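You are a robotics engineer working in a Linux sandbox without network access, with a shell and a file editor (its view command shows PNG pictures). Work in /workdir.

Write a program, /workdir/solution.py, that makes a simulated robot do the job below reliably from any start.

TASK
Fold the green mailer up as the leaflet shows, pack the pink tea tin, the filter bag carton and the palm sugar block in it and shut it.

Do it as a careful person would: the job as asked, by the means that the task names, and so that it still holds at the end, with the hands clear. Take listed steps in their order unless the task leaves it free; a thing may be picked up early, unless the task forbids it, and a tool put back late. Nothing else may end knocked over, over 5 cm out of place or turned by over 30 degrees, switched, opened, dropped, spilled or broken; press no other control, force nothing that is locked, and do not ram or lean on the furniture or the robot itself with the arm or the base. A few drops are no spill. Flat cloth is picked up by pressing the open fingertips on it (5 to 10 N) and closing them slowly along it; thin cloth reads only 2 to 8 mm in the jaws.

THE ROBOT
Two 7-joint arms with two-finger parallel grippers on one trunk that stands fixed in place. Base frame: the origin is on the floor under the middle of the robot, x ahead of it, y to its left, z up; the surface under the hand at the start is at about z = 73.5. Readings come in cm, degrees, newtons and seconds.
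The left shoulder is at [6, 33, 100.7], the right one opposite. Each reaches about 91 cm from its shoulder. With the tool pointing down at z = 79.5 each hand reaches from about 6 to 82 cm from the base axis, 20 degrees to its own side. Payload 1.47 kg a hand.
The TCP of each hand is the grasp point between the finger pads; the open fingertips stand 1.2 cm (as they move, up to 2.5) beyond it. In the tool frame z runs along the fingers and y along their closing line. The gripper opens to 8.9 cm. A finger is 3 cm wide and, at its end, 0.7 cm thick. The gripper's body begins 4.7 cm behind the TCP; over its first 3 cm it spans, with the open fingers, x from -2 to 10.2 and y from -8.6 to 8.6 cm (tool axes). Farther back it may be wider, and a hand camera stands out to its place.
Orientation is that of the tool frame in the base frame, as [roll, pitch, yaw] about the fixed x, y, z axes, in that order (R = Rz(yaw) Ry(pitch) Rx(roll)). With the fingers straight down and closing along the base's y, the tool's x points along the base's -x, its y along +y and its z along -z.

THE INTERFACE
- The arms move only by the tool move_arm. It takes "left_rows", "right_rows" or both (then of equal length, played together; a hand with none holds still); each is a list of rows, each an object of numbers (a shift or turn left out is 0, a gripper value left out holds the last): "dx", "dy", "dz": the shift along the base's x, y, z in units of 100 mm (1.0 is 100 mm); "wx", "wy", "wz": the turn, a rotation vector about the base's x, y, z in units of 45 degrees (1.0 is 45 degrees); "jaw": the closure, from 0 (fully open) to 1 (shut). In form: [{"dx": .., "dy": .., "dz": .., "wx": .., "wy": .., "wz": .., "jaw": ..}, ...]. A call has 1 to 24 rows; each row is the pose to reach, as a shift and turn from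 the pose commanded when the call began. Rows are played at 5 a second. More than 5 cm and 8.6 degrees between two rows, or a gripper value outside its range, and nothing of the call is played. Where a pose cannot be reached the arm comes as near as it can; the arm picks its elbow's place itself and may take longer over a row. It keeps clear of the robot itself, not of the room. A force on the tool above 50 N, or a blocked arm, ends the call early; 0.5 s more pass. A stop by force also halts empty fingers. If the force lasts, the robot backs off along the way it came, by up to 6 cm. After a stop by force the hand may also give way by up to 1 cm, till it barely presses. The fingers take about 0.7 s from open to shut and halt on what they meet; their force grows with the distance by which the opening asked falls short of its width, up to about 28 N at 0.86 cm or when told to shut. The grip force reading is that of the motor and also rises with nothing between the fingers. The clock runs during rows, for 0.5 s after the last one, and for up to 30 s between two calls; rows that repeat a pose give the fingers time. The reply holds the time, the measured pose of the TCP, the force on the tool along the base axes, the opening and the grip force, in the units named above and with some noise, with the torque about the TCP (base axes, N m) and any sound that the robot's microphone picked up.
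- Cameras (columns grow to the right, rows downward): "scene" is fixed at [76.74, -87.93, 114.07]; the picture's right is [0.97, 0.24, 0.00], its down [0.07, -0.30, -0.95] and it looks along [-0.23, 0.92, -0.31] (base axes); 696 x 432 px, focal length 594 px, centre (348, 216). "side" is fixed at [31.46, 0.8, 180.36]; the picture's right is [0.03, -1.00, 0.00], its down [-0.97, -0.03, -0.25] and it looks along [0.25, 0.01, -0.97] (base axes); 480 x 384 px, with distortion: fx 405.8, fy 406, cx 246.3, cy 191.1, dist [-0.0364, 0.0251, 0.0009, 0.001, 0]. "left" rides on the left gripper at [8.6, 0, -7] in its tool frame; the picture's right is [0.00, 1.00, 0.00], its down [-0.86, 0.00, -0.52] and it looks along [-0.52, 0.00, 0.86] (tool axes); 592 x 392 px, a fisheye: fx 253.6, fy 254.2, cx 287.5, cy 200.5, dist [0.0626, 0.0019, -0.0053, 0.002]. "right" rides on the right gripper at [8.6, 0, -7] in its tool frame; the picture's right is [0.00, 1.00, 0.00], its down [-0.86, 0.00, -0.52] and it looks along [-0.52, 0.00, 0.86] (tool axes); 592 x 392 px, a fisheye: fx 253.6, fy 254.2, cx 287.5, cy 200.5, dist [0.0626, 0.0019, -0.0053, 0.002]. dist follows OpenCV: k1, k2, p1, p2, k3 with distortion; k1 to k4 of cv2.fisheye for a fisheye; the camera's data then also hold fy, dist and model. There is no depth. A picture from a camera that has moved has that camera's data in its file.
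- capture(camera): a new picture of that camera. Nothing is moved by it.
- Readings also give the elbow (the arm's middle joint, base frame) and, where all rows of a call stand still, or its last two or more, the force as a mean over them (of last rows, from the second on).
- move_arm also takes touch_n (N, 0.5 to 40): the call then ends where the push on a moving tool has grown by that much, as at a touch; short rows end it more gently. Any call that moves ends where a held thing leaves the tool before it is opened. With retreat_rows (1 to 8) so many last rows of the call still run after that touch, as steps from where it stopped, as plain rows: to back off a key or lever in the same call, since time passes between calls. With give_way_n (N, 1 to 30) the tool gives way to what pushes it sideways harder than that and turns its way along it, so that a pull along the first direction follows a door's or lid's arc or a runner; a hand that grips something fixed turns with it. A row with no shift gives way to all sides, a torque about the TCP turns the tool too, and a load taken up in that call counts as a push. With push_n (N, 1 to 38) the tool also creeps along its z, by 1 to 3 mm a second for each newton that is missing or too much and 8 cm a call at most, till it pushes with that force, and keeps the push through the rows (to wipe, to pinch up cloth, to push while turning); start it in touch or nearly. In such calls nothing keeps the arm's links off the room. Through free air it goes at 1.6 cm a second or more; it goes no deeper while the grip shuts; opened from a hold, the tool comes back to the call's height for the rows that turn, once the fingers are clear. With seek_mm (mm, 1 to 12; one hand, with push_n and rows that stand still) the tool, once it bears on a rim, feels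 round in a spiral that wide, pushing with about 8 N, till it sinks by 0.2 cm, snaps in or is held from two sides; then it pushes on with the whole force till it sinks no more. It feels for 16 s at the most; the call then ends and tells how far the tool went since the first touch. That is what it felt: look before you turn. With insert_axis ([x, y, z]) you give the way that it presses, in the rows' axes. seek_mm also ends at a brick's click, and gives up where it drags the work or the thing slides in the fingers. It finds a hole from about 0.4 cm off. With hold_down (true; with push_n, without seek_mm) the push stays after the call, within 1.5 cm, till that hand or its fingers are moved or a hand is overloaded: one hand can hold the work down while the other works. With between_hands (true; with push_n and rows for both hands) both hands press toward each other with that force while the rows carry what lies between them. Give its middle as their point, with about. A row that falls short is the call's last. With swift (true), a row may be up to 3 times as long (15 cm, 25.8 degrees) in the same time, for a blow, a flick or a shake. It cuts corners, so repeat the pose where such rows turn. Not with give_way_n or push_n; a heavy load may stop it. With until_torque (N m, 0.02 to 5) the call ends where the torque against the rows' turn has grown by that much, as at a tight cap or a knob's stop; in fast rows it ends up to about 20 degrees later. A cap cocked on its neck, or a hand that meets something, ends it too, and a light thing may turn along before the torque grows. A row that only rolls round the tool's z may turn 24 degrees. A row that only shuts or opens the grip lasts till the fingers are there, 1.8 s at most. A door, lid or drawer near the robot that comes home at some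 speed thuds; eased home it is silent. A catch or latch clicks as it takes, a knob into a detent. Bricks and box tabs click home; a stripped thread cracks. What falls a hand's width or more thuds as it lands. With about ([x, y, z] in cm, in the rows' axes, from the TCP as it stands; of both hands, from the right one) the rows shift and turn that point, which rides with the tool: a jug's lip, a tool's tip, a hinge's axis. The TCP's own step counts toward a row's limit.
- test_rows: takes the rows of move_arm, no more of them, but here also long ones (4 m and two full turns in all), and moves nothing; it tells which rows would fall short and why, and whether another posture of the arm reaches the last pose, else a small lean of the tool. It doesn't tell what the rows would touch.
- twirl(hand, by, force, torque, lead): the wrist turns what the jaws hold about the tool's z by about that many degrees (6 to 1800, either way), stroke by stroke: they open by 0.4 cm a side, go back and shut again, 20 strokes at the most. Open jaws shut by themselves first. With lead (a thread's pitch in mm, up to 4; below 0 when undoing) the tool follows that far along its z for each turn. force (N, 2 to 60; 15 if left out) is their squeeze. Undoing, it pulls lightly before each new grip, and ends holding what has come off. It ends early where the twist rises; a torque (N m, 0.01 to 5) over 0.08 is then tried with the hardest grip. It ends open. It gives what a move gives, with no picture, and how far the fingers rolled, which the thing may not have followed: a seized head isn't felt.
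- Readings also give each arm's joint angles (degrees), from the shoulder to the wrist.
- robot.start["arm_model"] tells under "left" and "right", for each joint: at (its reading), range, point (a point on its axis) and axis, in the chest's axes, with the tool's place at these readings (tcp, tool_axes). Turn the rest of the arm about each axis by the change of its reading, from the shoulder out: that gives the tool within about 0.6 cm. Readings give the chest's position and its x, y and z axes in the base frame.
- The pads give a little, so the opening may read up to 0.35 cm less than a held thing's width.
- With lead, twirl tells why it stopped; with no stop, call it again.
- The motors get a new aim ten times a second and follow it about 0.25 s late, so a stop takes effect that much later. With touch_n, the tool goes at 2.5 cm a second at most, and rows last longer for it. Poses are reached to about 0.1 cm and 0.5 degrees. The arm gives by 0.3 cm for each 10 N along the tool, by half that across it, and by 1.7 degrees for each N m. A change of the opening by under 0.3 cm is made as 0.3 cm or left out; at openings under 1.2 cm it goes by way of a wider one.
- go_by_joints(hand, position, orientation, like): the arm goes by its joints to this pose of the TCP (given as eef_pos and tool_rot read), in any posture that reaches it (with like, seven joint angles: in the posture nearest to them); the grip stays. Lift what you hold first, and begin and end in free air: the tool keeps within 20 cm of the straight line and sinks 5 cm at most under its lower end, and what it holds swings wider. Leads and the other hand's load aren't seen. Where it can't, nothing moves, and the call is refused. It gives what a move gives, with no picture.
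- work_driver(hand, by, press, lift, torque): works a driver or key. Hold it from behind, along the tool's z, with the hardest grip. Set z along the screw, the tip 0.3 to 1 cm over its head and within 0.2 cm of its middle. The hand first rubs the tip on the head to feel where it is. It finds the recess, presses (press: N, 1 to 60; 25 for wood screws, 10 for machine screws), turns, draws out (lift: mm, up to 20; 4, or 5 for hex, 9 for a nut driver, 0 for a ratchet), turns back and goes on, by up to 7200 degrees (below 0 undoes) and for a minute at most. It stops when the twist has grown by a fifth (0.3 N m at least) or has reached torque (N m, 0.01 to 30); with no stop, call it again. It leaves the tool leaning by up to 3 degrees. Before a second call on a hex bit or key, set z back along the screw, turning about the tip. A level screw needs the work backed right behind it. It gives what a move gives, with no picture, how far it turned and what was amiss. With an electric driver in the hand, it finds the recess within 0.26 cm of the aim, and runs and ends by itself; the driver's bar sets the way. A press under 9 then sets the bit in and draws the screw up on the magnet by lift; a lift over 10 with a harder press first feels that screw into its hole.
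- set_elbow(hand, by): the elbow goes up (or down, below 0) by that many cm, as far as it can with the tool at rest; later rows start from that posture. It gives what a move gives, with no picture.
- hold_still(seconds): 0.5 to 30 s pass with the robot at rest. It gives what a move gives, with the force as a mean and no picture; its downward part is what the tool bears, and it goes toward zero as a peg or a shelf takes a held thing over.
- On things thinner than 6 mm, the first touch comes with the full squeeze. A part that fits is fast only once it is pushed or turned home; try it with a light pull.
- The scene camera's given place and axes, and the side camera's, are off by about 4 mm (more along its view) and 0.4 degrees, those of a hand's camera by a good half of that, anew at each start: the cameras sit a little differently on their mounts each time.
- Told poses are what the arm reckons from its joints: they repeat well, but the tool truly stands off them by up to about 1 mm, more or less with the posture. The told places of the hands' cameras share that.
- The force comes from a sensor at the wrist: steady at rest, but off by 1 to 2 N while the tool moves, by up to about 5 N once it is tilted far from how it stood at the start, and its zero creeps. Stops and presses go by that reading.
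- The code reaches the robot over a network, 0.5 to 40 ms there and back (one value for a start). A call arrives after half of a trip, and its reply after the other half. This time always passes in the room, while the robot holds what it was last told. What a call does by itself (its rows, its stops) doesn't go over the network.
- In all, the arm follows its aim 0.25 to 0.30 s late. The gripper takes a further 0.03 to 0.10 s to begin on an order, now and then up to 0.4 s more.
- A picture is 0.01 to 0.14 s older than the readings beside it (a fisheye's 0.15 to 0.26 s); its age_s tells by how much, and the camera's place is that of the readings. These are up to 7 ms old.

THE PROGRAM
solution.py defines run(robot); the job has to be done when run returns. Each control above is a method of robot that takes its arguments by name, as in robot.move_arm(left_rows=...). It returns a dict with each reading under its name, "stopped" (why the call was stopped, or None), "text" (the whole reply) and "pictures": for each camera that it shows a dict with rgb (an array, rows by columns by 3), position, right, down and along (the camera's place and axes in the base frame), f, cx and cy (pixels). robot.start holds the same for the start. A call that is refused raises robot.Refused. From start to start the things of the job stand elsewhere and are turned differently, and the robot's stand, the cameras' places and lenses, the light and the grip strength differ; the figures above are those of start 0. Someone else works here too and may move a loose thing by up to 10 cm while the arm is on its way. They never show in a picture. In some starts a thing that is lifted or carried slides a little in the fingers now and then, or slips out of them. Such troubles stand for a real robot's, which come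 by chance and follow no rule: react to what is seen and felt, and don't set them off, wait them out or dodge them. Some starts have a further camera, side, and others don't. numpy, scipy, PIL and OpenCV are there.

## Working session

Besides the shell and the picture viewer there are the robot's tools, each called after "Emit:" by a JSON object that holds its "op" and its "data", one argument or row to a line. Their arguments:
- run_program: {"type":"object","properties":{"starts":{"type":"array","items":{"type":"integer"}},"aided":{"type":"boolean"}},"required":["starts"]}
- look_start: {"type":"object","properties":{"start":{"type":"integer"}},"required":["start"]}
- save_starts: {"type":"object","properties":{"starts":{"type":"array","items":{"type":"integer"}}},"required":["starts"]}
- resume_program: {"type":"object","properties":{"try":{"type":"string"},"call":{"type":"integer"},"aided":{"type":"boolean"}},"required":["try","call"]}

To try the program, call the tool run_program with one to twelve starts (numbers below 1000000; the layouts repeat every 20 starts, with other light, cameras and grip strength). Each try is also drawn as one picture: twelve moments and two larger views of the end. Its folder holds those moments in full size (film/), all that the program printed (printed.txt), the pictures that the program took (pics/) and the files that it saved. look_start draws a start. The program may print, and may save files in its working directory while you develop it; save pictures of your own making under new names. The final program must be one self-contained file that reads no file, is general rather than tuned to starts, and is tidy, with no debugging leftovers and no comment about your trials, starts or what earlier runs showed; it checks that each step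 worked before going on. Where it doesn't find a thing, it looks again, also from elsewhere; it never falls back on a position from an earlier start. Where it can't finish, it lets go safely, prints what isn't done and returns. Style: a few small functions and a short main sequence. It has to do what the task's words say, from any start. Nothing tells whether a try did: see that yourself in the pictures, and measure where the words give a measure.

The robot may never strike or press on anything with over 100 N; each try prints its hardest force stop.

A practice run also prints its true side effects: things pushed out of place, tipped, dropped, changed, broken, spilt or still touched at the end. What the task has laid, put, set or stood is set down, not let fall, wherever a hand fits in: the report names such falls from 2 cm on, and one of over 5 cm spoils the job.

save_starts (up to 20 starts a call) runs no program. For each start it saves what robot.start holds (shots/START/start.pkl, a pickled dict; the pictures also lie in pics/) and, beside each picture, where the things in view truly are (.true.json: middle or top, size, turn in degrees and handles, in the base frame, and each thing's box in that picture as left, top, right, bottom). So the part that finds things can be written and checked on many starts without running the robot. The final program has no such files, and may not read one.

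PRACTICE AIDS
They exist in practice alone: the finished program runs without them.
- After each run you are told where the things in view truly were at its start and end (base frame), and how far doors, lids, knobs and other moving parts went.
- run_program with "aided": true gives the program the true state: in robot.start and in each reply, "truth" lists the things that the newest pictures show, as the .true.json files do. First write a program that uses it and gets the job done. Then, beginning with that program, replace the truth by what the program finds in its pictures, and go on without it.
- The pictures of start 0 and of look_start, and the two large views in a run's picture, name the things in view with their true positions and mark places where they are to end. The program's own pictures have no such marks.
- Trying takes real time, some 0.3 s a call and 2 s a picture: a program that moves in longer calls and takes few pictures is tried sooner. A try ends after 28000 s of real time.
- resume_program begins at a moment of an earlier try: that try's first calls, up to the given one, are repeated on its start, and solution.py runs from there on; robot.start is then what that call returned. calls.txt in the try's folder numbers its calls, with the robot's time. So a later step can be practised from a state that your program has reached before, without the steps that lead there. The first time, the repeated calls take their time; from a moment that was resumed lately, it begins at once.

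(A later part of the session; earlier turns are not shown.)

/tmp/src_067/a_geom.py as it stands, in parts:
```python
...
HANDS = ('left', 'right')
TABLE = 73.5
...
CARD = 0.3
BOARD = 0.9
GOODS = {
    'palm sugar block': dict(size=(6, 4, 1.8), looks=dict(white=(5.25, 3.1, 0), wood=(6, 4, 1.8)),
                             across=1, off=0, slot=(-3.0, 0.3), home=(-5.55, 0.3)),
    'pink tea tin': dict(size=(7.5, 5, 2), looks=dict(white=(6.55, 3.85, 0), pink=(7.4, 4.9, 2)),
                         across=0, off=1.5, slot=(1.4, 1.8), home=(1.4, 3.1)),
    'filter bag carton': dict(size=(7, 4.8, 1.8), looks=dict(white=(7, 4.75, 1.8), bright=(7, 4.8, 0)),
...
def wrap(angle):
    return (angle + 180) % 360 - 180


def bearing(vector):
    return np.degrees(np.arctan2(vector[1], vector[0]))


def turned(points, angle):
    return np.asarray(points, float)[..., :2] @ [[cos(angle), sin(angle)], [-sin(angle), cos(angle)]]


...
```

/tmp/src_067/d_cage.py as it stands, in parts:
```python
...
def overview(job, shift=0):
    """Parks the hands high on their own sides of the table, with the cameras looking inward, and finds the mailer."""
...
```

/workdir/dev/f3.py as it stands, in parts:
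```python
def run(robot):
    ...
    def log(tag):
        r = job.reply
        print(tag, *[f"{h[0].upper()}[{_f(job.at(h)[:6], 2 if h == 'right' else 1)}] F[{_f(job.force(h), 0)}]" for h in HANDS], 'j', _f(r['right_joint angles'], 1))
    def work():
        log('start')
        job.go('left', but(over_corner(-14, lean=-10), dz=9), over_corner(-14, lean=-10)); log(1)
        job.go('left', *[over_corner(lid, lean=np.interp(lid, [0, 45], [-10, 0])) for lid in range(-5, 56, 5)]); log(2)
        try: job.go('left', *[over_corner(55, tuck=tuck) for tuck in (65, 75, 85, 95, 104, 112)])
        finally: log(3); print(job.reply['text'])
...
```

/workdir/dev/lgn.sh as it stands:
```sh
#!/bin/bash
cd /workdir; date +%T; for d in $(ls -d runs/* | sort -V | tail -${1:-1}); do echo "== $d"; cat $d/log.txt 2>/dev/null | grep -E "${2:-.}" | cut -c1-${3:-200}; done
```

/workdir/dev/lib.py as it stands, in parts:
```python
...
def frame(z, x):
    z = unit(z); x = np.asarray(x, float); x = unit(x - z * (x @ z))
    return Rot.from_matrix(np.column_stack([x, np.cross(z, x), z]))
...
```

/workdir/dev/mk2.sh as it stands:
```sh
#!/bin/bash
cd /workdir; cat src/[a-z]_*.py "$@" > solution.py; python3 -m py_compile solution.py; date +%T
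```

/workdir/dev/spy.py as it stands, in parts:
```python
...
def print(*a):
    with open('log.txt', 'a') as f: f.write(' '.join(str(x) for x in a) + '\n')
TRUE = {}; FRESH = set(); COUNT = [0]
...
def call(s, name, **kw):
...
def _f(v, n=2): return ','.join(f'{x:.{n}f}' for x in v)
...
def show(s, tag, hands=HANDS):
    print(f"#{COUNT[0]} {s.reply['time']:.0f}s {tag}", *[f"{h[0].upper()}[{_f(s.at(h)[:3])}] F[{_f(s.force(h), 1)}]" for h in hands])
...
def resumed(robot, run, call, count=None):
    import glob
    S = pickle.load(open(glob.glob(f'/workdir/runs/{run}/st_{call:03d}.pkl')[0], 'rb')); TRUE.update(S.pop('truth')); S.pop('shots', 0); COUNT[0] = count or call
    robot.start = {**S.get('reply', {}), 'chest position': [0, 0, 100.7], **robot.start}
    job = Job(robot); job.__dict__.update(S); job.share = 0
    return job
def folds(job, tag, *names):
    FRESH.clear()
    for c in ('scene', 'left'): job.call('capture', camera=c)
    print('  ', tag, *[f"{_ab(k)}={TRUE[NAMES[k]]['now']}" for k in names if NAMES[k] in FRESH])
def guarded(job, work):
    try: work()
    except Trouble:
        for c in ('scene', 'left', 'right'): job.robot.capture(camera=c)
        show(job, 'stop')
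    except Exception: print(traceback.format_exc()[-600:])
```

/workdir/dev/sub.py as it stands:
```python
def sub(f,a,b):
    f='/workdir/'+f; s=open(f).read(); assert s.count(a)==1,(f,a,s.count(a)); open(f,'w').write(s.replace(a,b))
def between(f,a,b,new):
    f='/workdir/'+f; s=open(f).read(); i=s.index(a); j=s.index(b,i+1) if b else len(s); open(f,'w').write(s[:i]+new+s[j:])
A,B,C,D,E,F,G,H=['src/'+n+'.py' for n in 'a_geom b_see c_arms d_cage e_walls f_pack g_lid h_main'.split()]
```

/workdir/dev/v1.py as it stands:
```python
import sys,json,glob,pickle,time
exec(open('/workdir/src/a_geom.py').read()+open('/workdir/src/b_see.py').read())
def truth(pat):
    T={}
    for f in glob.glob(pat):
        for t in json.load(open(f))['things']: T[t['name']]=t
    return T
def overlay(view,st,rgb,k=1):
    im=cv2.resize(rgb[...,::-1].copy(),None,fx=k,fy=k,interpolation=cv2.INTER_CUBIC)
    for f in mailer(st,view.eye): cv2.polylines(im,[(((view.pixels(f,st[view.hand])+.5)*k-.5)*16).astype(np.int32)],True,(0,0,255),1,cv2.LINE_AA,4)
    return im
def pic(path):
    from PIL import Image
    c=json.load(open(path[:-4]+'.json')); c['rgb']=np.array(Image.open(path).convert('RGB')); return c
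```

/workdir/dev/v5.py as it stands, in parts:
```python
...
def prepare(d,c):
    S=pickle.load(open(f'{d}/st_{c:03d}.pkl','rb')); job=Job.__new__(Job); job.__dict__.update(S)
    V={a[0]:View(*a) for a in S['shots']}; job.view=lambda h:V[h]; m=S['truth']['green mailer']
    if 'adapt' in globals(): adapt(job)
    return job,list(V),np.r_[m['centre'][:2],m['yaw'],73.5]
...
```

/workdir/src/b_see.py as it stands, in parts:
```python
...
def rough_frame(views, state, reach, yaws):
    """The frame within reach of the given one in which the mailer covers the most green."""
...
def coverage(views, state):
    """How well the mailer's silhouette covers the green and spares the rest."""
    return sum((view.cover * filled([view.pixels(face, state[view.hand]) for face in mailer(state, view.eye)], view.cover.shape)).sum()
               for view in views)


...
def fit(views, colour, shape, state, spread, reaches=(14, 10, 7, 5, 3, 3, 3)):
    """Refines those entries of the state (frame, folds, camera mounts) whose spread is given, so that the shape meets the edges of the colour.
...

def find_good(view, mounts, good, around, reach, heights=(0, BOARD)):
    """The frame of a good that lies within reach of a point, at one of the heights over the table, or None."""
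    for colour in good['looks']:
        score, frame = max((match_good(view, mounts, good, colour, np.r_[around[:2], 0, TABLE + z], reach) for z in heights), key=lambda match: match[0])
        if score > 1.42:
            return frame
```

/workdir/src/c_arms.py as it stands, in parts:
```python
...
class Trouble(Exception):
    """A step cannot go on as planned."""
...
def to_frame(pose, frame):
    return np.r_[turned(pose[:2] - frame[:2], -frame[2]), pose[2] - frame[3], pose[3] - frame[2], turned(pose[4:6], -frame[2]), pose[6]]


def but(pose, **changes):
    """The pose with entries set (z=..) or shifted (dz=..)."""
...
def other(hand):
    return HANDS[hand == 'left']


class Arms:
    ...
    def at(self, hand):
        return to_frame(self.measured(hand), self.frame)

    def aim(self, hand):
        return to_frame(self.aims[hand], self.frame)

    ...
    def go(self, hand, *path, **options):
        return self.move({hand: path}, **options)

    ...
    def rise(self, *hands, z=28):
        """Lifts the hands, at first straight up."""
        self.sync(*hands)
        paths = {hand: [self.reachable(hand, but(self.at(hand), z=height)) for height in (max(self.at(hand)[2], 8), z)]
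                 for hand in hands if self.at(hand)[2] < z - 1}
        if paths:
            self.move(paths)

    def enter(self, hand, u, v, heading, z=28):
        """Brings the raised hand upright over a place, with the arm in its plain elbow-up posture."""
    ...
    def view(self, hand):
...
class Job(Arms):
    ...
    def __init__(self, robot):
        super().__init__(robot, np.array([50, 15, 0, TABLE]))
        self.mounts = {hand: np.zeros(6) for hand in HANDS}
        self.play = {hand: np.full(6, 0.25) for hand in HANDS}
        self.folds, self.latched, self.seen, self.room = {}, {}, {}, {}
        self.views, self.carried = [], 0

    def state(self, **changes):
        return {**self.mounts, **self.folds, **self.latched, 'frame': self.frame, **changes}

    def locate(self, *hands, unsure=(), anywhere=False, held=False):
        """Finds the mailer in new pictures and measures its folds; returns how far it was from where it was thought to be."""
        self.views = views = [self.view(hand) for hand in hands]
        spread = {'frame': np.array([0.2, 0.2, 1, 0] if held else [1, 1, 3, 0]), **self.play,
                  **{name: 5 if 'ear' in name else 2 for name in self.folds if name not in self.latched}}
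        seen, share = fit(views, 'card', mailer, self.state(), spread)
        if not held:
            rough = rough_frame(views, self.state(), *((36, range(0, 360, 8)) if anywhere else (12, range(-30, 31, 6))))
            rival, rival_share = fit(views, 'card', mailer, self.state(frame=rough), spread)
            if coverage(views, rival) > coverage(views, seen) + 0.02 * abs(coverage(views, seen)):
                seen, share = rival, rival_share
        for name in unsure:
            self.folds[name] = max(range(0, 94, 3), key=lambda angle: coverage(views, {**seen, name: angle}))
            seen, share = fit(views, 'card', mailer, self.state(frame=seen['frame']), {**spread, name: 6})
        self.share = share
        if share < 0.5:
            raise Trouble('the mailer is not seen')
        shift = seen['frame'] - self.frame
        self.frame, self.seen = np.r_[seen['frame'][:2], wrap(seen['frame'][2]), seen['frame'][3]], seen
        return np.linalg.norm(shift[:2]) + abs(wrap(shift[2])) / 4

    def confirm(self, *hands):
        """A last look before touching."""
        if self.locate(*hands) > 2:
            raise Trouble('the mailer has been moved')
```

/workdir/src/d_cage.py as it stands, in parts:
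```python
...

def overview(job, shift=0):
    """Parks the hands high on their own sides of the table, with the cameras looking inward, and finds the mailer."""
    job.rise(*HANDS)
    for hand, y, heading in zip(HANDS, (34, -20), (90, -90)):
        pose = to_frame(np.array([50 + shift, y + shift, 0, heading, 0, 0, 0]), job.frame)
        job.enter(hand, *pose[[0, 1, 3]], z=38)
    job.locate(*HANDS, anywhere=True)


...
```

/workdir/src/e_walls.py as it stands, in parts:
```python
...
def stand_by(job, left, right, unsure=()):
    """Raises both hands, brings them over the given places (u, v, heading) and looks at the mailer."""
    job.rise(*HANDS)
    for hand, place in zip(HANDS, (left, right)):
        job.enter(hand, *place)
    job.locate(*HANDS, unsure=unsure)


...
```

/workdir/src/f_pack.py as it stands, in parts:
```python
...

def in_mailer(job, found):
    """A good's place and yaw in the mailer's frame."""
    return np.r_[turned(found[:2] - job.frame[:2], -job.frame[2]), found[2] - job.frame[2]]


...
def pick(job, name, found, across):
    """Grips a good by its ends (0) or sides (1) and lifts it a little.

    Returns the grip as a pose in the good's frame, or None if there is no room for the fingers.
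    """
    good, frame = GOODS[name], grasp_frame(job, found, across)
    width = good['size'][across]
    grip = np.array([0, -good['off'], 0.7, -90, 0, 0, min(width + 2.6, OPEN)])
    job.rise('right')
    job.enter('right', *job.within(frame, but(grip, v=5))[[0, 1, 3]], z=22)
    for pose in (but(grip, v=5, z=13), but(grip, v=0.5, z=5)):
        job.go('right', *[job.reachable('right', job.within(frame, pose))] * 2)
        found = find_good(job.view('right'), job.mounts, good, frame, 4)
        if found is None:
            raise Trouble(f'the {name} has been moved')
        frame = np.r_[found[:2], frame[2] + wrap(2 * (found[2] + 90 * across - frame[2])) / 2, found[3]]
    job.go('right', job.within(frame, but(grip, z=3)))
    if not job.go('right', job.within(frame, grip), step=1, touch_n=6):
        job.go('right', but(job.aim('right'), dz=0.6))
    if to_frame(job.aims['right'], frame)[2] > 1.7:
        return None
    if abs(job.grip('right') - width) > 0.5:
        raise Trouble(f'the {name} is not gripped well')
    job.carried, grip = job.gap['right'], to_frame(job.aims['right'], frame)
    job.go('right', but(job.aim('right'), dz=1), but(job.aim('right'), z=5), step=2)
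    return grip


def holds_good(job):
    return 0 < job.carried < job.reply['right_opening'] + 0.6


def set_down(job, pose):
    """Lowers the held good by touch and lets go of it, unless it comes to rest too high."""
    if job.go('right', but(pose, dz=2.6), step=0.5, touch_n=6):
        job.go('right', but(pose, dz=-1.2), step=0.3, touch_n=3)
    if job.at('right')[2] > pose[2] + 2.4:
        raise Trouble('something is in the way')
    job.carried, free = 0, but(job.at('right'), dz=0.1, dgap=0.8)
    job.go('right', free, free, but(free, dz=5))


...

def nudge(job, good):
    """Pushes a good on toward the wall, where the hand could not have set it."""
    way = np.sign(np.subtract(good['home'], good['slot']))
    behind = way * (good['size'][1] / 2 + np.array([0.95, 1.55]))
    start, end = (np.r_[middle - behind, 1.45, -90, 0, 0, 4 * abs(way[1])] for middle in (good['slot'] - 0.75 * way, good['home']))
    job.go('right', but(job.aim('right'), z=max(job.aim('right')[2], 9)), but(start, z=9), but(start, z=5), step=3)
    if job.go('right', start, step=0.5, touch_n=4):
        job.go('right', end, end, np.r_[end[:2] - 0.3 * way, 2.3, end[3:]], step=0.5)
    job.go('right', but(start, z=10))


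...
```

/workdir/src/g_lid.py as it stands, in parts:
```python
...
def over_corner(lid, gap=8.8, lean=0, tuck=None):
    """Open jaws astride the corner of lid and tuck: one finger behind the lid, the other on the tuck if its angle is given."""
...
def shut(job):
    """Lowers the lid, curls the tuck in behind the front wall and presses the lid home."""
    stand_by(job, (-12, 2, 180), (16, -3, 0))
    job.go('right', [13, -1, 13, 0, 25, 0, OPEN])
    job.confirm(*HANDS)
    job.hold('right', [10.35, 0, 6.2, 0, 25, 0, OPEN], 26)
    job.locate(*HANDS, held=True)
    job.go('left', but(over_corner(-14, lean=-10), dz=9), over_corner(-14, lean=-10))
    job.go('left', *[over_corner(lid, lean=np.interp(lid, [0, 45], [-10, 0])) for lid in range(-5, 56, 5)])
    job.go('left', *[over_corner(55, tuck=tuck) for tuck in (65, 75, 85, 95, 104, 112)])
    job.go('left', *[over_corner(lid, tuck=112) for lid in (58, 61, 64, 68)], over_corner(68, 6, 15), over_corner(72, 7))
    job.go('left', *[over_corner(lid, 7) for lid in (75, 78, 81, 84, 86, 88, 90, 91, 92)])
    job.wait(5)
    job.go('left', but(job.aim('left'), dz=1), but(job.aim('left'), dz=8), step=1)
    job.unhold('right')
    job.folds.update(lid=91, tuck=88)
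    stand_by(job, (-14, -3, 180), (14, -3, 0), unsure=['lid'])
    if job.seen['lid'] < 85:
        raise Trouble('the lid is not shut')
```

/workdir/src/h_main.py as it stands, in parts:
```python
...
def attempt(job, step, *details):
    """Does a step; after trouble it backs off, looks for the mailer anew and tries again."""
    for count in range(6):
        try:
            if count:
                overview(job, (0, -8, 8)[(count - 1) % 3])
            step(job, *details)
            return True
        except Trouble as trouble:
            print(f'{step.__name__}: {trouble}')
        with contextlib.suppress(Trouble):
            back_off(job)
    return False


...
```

```bash
cd /workdir && python3 - <<'E'
exec(open('dev/sub.py').read())
sub(B,'''def find_good(view, mounts, good, around, reach, heights=(0, BOARD)):''','''def find_good(view, mounts, good, around, reach, heights=(0, BOARD), least=1.42):''')
sub(B,'score > 1.42','score > least')
sub(F,"good, frame, 4)","good, frame, 4, least=1.25)")
sub(C,"self.views, self.carried = [], 0","self.views, self.unsure, self.carried = [], (), 0")
between(C,'    def locate(','        self.share = share','''    def guess_fold(self, name, state):
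        self.folds[name] = max(range(0, 94, 3), key=lambda angle: coverage(self.views, {**state, name: angle}))

    def locate(self, *hands, unsure=(), anywhere=False, held=False):
        """Finds the mailer in new pictures and measures its folds; returns how far it was from where it was thought to be."""
        self.views = views = [self.view(hand) for hand in hands]
        for name in unsure:
            self.guess_fold(name, self.state())
        spread = {'frame': np.array([0.2, 0.2, 1, 0] if held else [1, 1, 3, 0]), **self.play,
                  **{name: 5 if 'ear' in name else 2 for name in self.folds if name not in self.latched}}
        seen, share = fit(views, 'card', mailer, self.state(), spread)
        if not held:
            turn = 96 if self.folds else 176
            rough = rough_frame(views, self.state(), *((36, range(-turn, turn + 1, 8)) if anywhere else (12, range(-30, 31, 6))))
            rival, rival_share = fit(views, 'card', mailer, self.state(frame=rough), spread)
            if coverage(views, rival) > coverage(views, seen) + 0.02 * abs(coverage(views, seen)):
                seen, share = rival, rival_share
        for name in unsure:
            self.guess_fold(name, seen)
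            seen, share = fit(views, 'card', mailer, self.state(frame=seen['frame']), {**spread, name: 6})
''')
sub(D,"def overview(job, shift=0):","def overview(job, shift=0, unsure=()):")
sub(D,"job.locate(*HANDS, anywhere=True)","job.locate(*HANDS, unsure=unsure, anywhere=True)")
sub(H,"overview(job, (0, -8, 8)[(count - 1) % 3])","overview(job, (0, -8, 8)[(count - 1) % 3], job.unsure)")
sub(H,'range(6)','range(8)')
sub(E,'''    job.rise(*HANDS)
    for hand, place in zip(HANDS, (left, right)):
        job.enter(hand, *place)
''','''    places, job.unsure = dict(zip(HANDS, (left, right))), unsure
    job.rise(*HANDS)
    for hand in sorted(HANDS, key=lambda hand: np.linalg.norm(job.at(hand)[:2] - places[other(hand)][:2])):
        job.enter(hand, *places[hand])
''')
between(F,'def set_down','def nudge','''def lower(job, pose):
    """Lowers the held good by touch, pressing it level at the end; returns how far above the pose it came to rest."""
    if job.go('right', but(pose, dz=2.6), step=0.5, touch_n=6):
        job.go('right', but(pose, dz=-1.2), step=0.2, touch_n=10)
    return job.at('right')[2] - pose[2]


def release(job):
    job.carried, free = 0, but(job.at('right'), dz=0.1, dgap=0.8)
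    job.go('right', free, free, but(free, dz=5))


def lay_aside(job):
    """Sets the held good down on the free spot of the table."""
    spot, here = job.room['spare'], job.aim('right')
    pose = to_frame(np.r_[spot, TABLE + 0.3, bearing(spot - job.shoulder['right']) - 90, 0, 0, here[6]], job.frame)
    way_out = [but(here, z=OVER_WALL), but(here, z=OVER_WALL, u=22)] if here[0] < 18 else [but(here, z=6)]
    job.go('right', *way_out, but(pose, z=6), step=3)
    lower(job, pose)
    release(job)


def put(job, name, grip):
    """Carries the good over the side wall and sets it down in its place."""
    good = GOODS[name]
    down = but(grip, du=good['slot'][0], dv=good['slot'][1], dz=CARD)
    for path in ([but(job.aim('right'), u=28, v=-3), but(down, u=28, v=-3, z=6), but(down, u=20, v=-3, z=OVER_WALL)],
                 [but(down, v=-1, z=OVER_WALL), but(down, z=8)]):
        job.go('right', *path, step=3)
        job.confirm(*HANDS)
        if not holds_good(job):
            raise Trouble(f'the {name} has slipped from the fingers')
    job.go('right', but(down, z=6.5), step=1)
    if lower(job, down) > 2.4:
        raise Trouble(f'something is in the way of the {name}')
    release(job)


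''')
sub(F,"def in_mailer(","OVER_WALL = 11.5\n\n\ndef in_mailer(")
sub(F,"but(job.aim('right'), z=5), step=2)","but(job.aim('right'), z=6), step=2)")
sub(G,"""    stand_by(job, (-12, 2, 180), (16, -3, 0))
""","""    stand_by(job, (-12, 2, 180), (16, -3, 0), unsure=['lid'])
    first = min(job.seen['lid'] - 10, 45)
""")
sub(G,"OPEN], 26)","OPEN], 18)")
sub(G,"""    job.go('left', but(over_corner(-14, lean=-10), dz=9), over_corner(-14, lean=-10))
    job.go('left', *[over_corner(lid, lean=np.interp(lid, [0, 45], [-10, 0])) for lid in range(-5, 56, 5)])
""","""    arc = [over_corner(lid, lean=np.interp(lid, [0, 45], [-10, 0])) for lid in np.linspace(first, 55, 14)]
    job.go('left', but(arc[0], z=25), *arc)
""")
E
cat > dev/v12.py <<'E'
"""offline: lid estimate at the start of shut, and overviews after an interrupted shut"""
exec(open('/workdir/dev/v5.py').read().split("def one")[0])
for d in sorted(glob.glob('/workdir/runs/06[78]_*')):
    L=open(d+'/log.txt').read()
    if 'step fold_wing left' not in L: continue
    rest=L.split('step fold_wing left')[1]
    C=re.findall(r'#(\d+) \d+s (stand_by|overview)',rest); out=[]
    for c,who in C[:1]+[x for x in C if x[1]=='overview'][:2]:
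        job,hands,T=prepare(d,int(c)); job.frame=T+[0.7,0.4,2,0]; job.folds['lid']=-7; job.folds['tuck']=61
        job.locate(*hands,unsure=['lid'],anywhere=who=='overview')
        out.append(f"{who[0]} q{job.share:.2f} {np.round(np.r_[turned(job.frame[:2]-T[:2],-T[2]),wrap(job.frame[2]-T[2])],1)} lid {job.folds['lid']} {job.seen['lid']:.0f}/{job.truth['lid']['now']}")
    print(d[-11:],*out,sep=' | ')
E
OMP_NUM_THREADS=1 python3 dev/v12.py
```

```text
067_start41 | s q0.91 [0.1 0.  0.2] lid 0 -8/-7.7
067_start43 | s q0.91 [0.1 0.1 0.7] lid 0 -3/-2.5
067_start49 | s q0.86 [-0.  -0.   0.5] lid 0 -3/-2.7 | o q0.94 [-0.  -0.3  0.8] lid 51 54/52.8
067_start50 | s q0.92 [0.  0.1 0. ] lid 0 -4/-3.3
067_start53 | s q0.87 [-0.2  0.3  0.4] lid 0 -3/-2.6
067_start55 | s q0.91 [ 0.   0.1 -0. ] lid 0 -7/-6.5
067_start56 | s q0.89 [ 0.1 -0.   0.3] lid 0 -3/-2.5
067_start57 | s q0.91 [0.1 0.1 0.7] lid 0 -3/-2.5
067_start58 | s q0.88 [-0.1  0.1  0.6] lid 0 -2/-1.7
068_start49 | s q0.83 [0.  0.  0.8] lid 0 -3/-2.9
068_start51 | s q0.87 [-0.   0.1  0.6] lid 0 -3/-2.9
068_start52 | s q0.93 [0.2 0.1 0.4] lid 0 -3/-2.8
068_start54 | s q0.87 [0.  0.  0.4] lid 0 -3/-2.3 | o q0.97 [ 0.1 -0.3 -0.1] lid 30 32/29.6 | o q0.79 [ 0.  -0.2  1.4] lid 30 31/29.6
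068_start59 | s q0.87 [0.1 0.1 0.7] lid 0 -3/-2.7
068_start60 | s q0.88 [0.1 0.1 0.5] lid 0 -4/-3.1
068_start61 | s q0.93 [-0.1 -0.  -0.1] lid 0 -3/-2.6 | o q0.98 [-0.1 -0.2  0.3] lid 36 35/34.0 | o q0.93 [-0.1 -0.1  0.5] lid 36 35/34.0
068_start62 | s q0.91 [ 0.1 -0.1 -0.7] lid 0 -3/-2.7
068_start63 | s q0.91 [ 0.2 -0.   0.1] lid 0 -3/-2.8
068_start65 | s q0.89 [0.  0.1 0.2] lid 0 -3/-2.9
068_start66 | s q0.85 [-0.   0.   0.8] lid 0 -3/-2.7
068_start68 | s q0.91 [0.1 0.2 0.6] lid 0 -4/-3.2
```

```bash
cd /workdir && python3 - <<'E'
exec(open('dev/sub.py').read())
sub(C,"""{**spread, name: 6})
""","""{**spread, name: 6})
            self.folds[name] = seen[name]
""")
E
cat > dev/f3.py <<'E'
def run(robot):
    job = resumed(robot, '068_start52', 279)
    def tin(tag):
        FRESH.clear(); job.call('capture', camera='left'); job.call('capture', camera='right'); m = TRUE['green mailer']; t = TRUE['pink tea tin']
        print(tag, _f(turned(np.subtract(t['centre'][:2], m['centre'][:2]), -m['yaw']), 1), t['tilt'], t['foot_top_z'], m['centre']); show(job, tag, ['right'])
    def work():
        good = GOODS['pink tea tin']; tin('held')
        down = np.array([1.4, 0.3, 0.5, -90, 0, 0, job.gap['right']])
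        job.go('right', but(down, u=20, v=-3, z=OVER_WALL), but(down, v=-1, z=OVER_WALL), but(down, z=8), step=3); job.confirm(*HANDS); tin('over')
        job.go('right', but(down, z=6.5), step=1)
        print('rest', lower(job, down)); tin('low'); release(job); tin('free')
        nudge(job, good); tin('nudged')
    guarded(job, work)
E
dev/mk2.sh dev/spy.py dev/f3.py
```

```text
19:46:04
```

Emit:
{"op": "resume_program", "data": {
  "try": "068_start52",
  "call": 279,
  "aided": true
}}

```text
start 52: the program ran to its end; ended at 494 s after 20 calls; force stops 0; side effects: none; picture: runs/071_start52/film.png
truly, at the start (base frame, cm): green mailer middle [49.6, 13.2, 73.6], turned 67.0 degrees; pink tea tin middle [60.2, -12.9, 75.4], turned -179.0 degrees; green mailer inside top [49.2, 13.4, 73.8], turned 67.0 degrees; filter bag carton middle [59.7, -21.8, 75.3], turned 172.0 degrees; palm sugar block middle [59.2, -30.8, 75.3], turned 180.0 degrees; green mailer back wall middle [41.2, 16.8, 73.6], turned to -0.0 degrees (shut 90.0, open 0.0); green mailer left back ear middle [36.8, 6.1, 73.6], turned to 0.0 degrees (shut 90.0, open 0.0); green mailer left outer wall middle [44.6, 1.7, 73.6], turned to -0.0 degrees (shut 90.0, open 0.0); green mailer lid middle [33.1, 20.3, 73.6], turned to -0.0 degrees (shut 90.0, open 0.0); green mailer front wall middle [57.8, 9.6, 73.6], turned to 0.0 degrees (shut 90.0, open 0.0); green mailer right back ear middle [46.0, 27.4, 73.6], turned to 0.0 degrees (shut 90.0, open 0.0); green mailer left wall top middle [43.2, -1.5, 73.6], turned to 0.0 degrees (shut 90.0, open 0.0); green mailer right outer wall middle [54.5, 24.7, 73.6], turned to -0.0 degrees (shut 90.0, open 0.0); green mailer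 left lid wing middle [28.8, 10.7, 73.6], turned to 0.0 degrees (shut 90.0, open 0.0); green mailer left front ear middle [53.1, -1.0, 73.6], turned to -0.0 degrees (shut 90.0, open 0.0); green mailer left inner wall middle [41.9, -4.6, 73.6], turned to 0.0 degrees (shut 90.0, open 0.0)
truly, at the end (base frame, cm): green mailer middle [48.5, 20.2, 73.6], turned -91.0 degrees; pink tea tin middle [51.6, 18.7, 74.8], turned -91.0 degrees; green mailer inside top [48.9, 20.2, 73.8], turned -91.0 degrees; filter bag carton middle [59.7, -21.8, 75.3], turned 172.0 degrees; palm sugar block middle [48.9, 25.5, 74.7], turned -1.0 degrees; green mailer lid middle [54.7, 20.1, 85.7], turned to -1.5 degrees (shut 90.0, open 0.0); green mailer front wall middle [42.6, 20.3, 76.8], turned to 89.9 degrees (shut 90.0, open 0.0); green mailer right wall top middle [48.3, 11.2, 80.0], turned to 90.3 degrees (shut 90.0, open 0.0); green mailer right inner wall middle [48.3, 11.6, 76.8], turned to 89.0 degrees (shut 90.0, open 0.0); green mailer left wall top middle [48.7, 29.2, 79.9], turned to 93.5 degrees (shut 90.0, open 0.0); green mailer right outer wall middle [48.3, 10.9, 76.8], turned to 89.6 degrees (shut 90.0, open 0.0); green mailer tuck flap middle [55.0, 20.1, 94.2], turned to 0.8 degrees (shut 90.0, open 0.0); green mailer back wall middle [54.4, 20.1, 76.8], turned to 89.4 degrees (shut 90.0, open 0.0); green mailer right lid wing middle [54.5, 9.6, 85.8], turned to -1.4 degrees (shut 90.0, open 0.0); green mailer right back ear middle [51.6, 11.1, 76.7], turned to 89.5 degrees (shut 90.0, open 0.0); green mailer left inner wall middle [48.7, 28.9, 76.8], turned to 85.8 degrees (shut 90.0, open 0.0)
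truly, parts that move: green mailer back wall turns from 90 (shut) to 0 (open) degrees: -0 at the start, -0 to 151.9 on the way, 89.4 at the end; green mailer left back ear turns from 90 (shut) to 0 (open) degrees: 0 at the start, -42.3 to 153.5 on the way, 89.5 at the end; green mailer left outer wall turns from 90 (shut) to 0 (open) degrees: -0 at the start, -0.8 to 90.4 on the way, 89.6 at the end; green mailer lid turns from 90 (shut) to 0 (open) degrees: -0 at the start, -1.9 to 11 on the way, -1.5 at the end; green mailer front wall turns from 90 (shut) to 0 (open) degrees: 0 at the start, 0 to 151.4 on the way, 89.9 at the end; green mailer right back ear turns from 90 (shut) to 0 (open) degrees: 0 at the start, -42.3 to 160 on the way, 89.5 at the end; green mailer left wall top turns from 90 (shut) to 0 (open) degrees: 0 at the start, -0.6 to 97.4 on the way, 93.5 at the end; green mailer right outer wall turns from 90 (shut) to 0 (open) degrees: -0 at the start, -0 to 90.4 on the way, 89.6 at the end
```

```bash
cd /workdir && dev/lgn.sh 1 . 200
```

```text
19:52:17
== runs/071_start52
held 20.1,-0.9 30 [80.0, 84.3] [48.5, 20.2, 73.6]
#281 477s held R[20.12,-2.95,9.57] F[0.1,-0.4,-0.7]
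#284 480s confirm [48.5,20.3,-91.3] q0.86 err[-0.06,-0.04 -0.3]
over 1.4,2.1 30 [78.5, 82.8] [48.5, 20.2, 73.6]
#286 480s over R[1.49,0.59,8.05] F[-0.1,-0.5,-0.4]
rest 2.8190004218750175
low 1.4,1.9 30 [73.8, 78.1] [48.5, 20.2, 73.6]
#290 484s low R[1.40,0.33,3.32] F[-0.2,-0.2,0.3]
free 1.5,1.4 0 [73.8, 75.8] [48.5, 20.2, 73.6]
#293 485s free R[1.52,0.39,8.46] F[-0.1,-0.4,-0.3]
nudged 1.4,3.1 0 [73.8, 75.8] [48.5, 20.2, 73.6]
#299 494s nudged R[1.47,-2.91,10.06] F[-0.2,-0.1,0.5]
```

```bash
cd /workdir && cat src/f_pack.py && cat dev/f3.py && cat dev/f2.py
```

```text
# ---------------------------------------------------------------- packing

OVER_WALL = 11.5


def in_mailer(job, found):
    """A good's place and yaw in the mailer's frame."""
    return np.r_[turned(found[:2] - job.frame[:2], -job.frame[2]), found[2] - job.frame[2]]


def is_inside(job, found):
    return (np.abs(in_mailer(job, found)[:2]) < [8.5, 5.8]).all()


def look_in_box(job, name):
    """Where the good lies within the walls, as seen from one of three places."""
    for u in (2, -3, 7):
        job.rise('right')
        job.enter('right', u, 4, -90, z=27)
        job.locate(*HANDS)
        found = find_good(job.views[1], job.mounts, GOODS[name], job.frame, 7, heights=(CARD, CARD + 2))
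        if found is not None and is_inside(job, found):
            return in_mailer(job, found)
    raise Trouble(f'the {name} is not seen in the mailer')


def seek(job, name):
    """The frame of a good outside the mailer, as seen from over the board or the rest of the table; or None."""
    board, box = job.room['middle'], job.frame[:2]
    for spot in (board, job.room['spare'], (board + box) / 2, board + [12, -8], box - [10, 10]):
        job.rise('right')
        job.enter('right', *to_frame(np.r_[spot[0], spot[1] + 3, 0, -90, 0, 0, 0], job.frame)[[0, 1, 3]])
        found = find_good(job.view('right'), job.mounts, GOODS[name], spot, 24)
        if found is not None and not is_inside(job, found):
            return found


def grasp_frame(job, found, across):
    """The good's frame with u along the jaws, the way round that suits the wrist and keeps the camera off the lid."""
    def cost(frame):
        camera = to_frame(to_base(np.array([0, -10, 0, 0, 0, 0, 0]), frame), job.frame)
        roll = wrap(frame[2] - 90 - bearing(frame[:2] - job.shoulder['right']))
        return 500 * (abs(roll) > 150) + 300 * (np.linalg.norm(camera[:2] - [12, 6]) < 9) - roll
    return min((np.r_[found[:2], found[2] + 90 * across + turn, found[3]] for turn in (0, 180)), key=cost)


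def pick(job, name, found, across):
    """Grips a good by its ends (0) or sides (1) and lifts it a little.

    Returns the grip as a pose in the good's frame, or None if there is no room for the fingers.
    """
    good, frame = GOODS[name], grasp_frame(job, found, across)
    width = good['size'][across]
    grip = np.array([0, -good['off'], 0.7, -90, 0, 0, min(width + 2.6, OPEN)])
    job.rise('right')
    job.enter('right', *job.within(frame, but(grip, v=5))[[0, 1, 3]], z=22)
    for pose in (but(grip, v=5, z=13), but(grip, v=0.5, z=5)):
        job.go('right', *[job.reachable('right', job.within(frame, pose))] * 2)
        found = find_good(job.view('right'), job.mounts, good, frame, 4, least=1.25)
        if found is None:
            raise Trouble(f'the {name} has been moved')
        frame = np.r_[found[:2], frame[2] + wrap(2 * (found[2] + 90 * across - frame[2])) / 2, found[3]]
    job.go('right', job.within(frame, but(grip, z=3)))
    if not job.go('right', job.within(frame, grip), step=1, touch_n=6):
        job.go('right', but(job.aim('right'), dz=0.6))
    if to_frame(job.aims['right'], frame)[2] > 1.7:
        return None
    if abs(job.grip('right') - width) > 0.5:
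        raise Trouble(f'the {name} is not gripped well')
    job.carried, grip = job.gap['right'], to_frame(job.aims['right'], frame)
    job.go('right', but(job.aim('right'), dz=1), but(job.aim('right'), z=6), step=2)
    return grip


def holds_good(job):
    return 0 < job.carried < job.reply['right_opening'] + 0.6


def lower(job, pose):
    """Lowers the held good by touch, pressing it level at the end; returns how far above the pose it came to rest."""
    if job.go('right', but(pose, dz=2.6), step=0.5, touch_n=6):
        job.go('right', but(pose, dz=-1.2), step=0.2, touch_n=10)
    return job.at('right')[2] - pose[2]


def release(job):
    job.carried, free = 0, but(job.at('right'), dz=0.1, dgap=0.8)
    job.go('right', free, free, but(free, dz=5))


def lay_aside(job):
    """Sets the held good down on the free spot of the table."""
    spot, here = job.room['spare'], job.aim('right')
    pose = to_frame(np.r_[spot, TABLE + 0.3, bearing(spot - job.shoulder['right']) - 90, 0, 0, here[6]], job.frame)
    way_out = [but(here, z=OVER_WALL), but(here, z=OVER_WALL, u=22)] if here[0] < 18 else [but(here, z=6)]
    job.go('right', *way_out, but(pose, z=6), step=3)
    lower(job, pose)
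    release(job)


def put(job, name, grip):
    """Carries the good over the side wall and sets it down in its place."""
    good = GOODS[name]
    down = but(grip, du=good['slot'][0], dv=good['slot'][1], dz=CARD)
    for path in ([but(job.aim('right'), u=28, v=-3), but(down, u=28, v=-3, z=6), but(down, u=20, v=-3, z=OVER_WALL)],
                 [but(down, v=-1, z=OVER_WALL), but(down, z=8)]):
        job.go('right', *path, step=3)
        job.confirm(*HANDS)
        if not holds_good(job):
            raise Trouble(f'the {name} has slipped from the fingers')
    job.go('right', but(down, z=6.5), step=1)
    if lower(job, down) > 2.4:
        raise Trouble(f'something is in the way of the {name}')
    release(job)


def nudge(job, good):
    """Pushes a good on toward the wall, where the hand could not have set it."""
    way = np.sign(np.subtract(good['home'], good['slot']))
    behind = way * (good['size'][1] / 2 + np.array([0.95, 1.55]))
    start, end = (np.r_[middle - behind, 1.45, -90, 0, 0, 4 * abs(way[1])] for middle in (good['slot'] - 0.75 * way, good['home']))
    job.go('right', but(job.aim('right'), z=max(job.aim('right')[2], 9)), but(start, z=9), but(start, z=5), step=3)
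    if job.go('right', start, step=0.5, touch_n=4):
        job.go('right', end, end, np.r_[end[:2] - 0.3 * way, 2.3, end[3:]], step=0.5)
    job.go('right', but(start, z=10))


def stand_ready(job, aside=0):
    """Slides the mailer to where the right hand reaches into it, or aside of that, and has the left camera watch it."""
    place = side_place(job)
    slide(job, np.r_[place[0], min(place[1], 67 - place[0]) + aside, place[2:]])
    stand_by(job, (-18, -2, 180), (2, 4, -90))
    job.go('left', [-17, -2, 24, 180, -20, 0, OPEN])


def fetch(job, name, found):
    """Picks a good up for packing. One that lies too close to the mailer or to another good is only moved to a free spot."""
    across, close = GOODS[name]['across'], np.linalg.norm(found[:2] - job.frame[:2]) < 20
    if close:
        stand_ready(job, aside=12)
    grip = pick(job, name, found, across)
    if grip is not None and not close:
        return grip
    if grip is not None or pick(job, name, found, 1 - across) is not None:
        lay_aside(job)
    raise Trouble(f'the {name} lay too close to something')


def pack(job, name):
    """Packs a good, or finds that it has already fallen into the mailer."""
    good = GOODS[name]
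    stand_ready(job)
    found = seek(job, name)
    if found is None:
        *place, yaw = look_in_box(job, name)
        in_slot = np.linalg.norm(np.subtract(place, good['slot'])) < 1.5 and abs(sin(yaw - 90 * good['across'])) < 0.25
    else:
        put(job, name, fetch(job, name, found))
        in_slot = True
    if in_slot and good['home'] != good['slot']:
        nudge(job, good)
    look_in_box(job, name)


def run(robot):
    job = resumed(robot, '068_start52', 279)
    def tin(tag):
        FRESH.clear(); job.call('capture', camera='left'); job.call('capture', camera='right'); m = TRUE['green mailer']; t = TRUE['pink tea tin']
        print(tag, _f(turned(np.subtract(t['centre'][:2], m['centre'][:2]), -m['yaw']), 1), t['tilt'], t['foot_top_z'], m['centre']); show(job, tag, ['right'])
    def work():
        good = GOODS['pink tea tin']; tin('held')
        down = np.array([1.4, 0.3, 0.5, -90, 0, 0, job.gap['right']])
        job.go('right', but(down, u=20, v=-3, z=OVER_WALL), but(down, v=-1, z=OVER_WALL), but(down, z=8), step=3); job.confirm(*HANDS); tin('over')
        job.go('right', but(down, z=6.5), step=1)
        print('rest', lower(job, down)); tin('low'); release(job); tin('free')
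        nudge(job, good); tin('nudged')
    guarded(job, work)
_attempt = attempt
def attempt(job, step, *d):
    job.share = getattr(job, 'share', 0)
    try: r = _attempt(job, step, *d)
    except Exception: print('CRASH', traceback.format_exc()[-900:]); return False
    if step is survey: print('room', {k: np.round(v, 1).tolist() for k, v in job.room.items()})
    if step is calibrate: print('cal', round(job.share, 2), versus(job))
    if step is fold_wing and d[0] == 'left': folds(job, 'wings', 'tuck', 'lid', 'left wing', 'right wing')
    if step is pack and r:
        m = TRUE['green mailer']; print('  goods', *[f"{n[:2]}[{_f(turned(np.subtract(TRUE[n]['centre'][:2], m['centre'][:2]), -m['yaw']), 1)} {wrap(2 * (TRUE[n]['yaw'] - m['yaw'] - 90 * GOODS[n]['across'])) / 2:.0f} z{TRUE[n]['foot_top_z'][0] - 73.5:.1f}]" for n in list(GOODS)[:list(GOODS).index(d[0]) + 1]])
    if step is shut or not r: folds(job, 'END', *NAMES)
    job.views = job.views if COUNT[0] else []
    save(job); print(f"step {step.__name__} {' '.join(d)} {r} #{COUNT[0]}")
    return r
_back_off = back_off
def back_off(job):
    for c in ('scene', 'left', 'right'): job.call('capture', camera=c)
    show(job, 'stop'); _back_off(job)
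```

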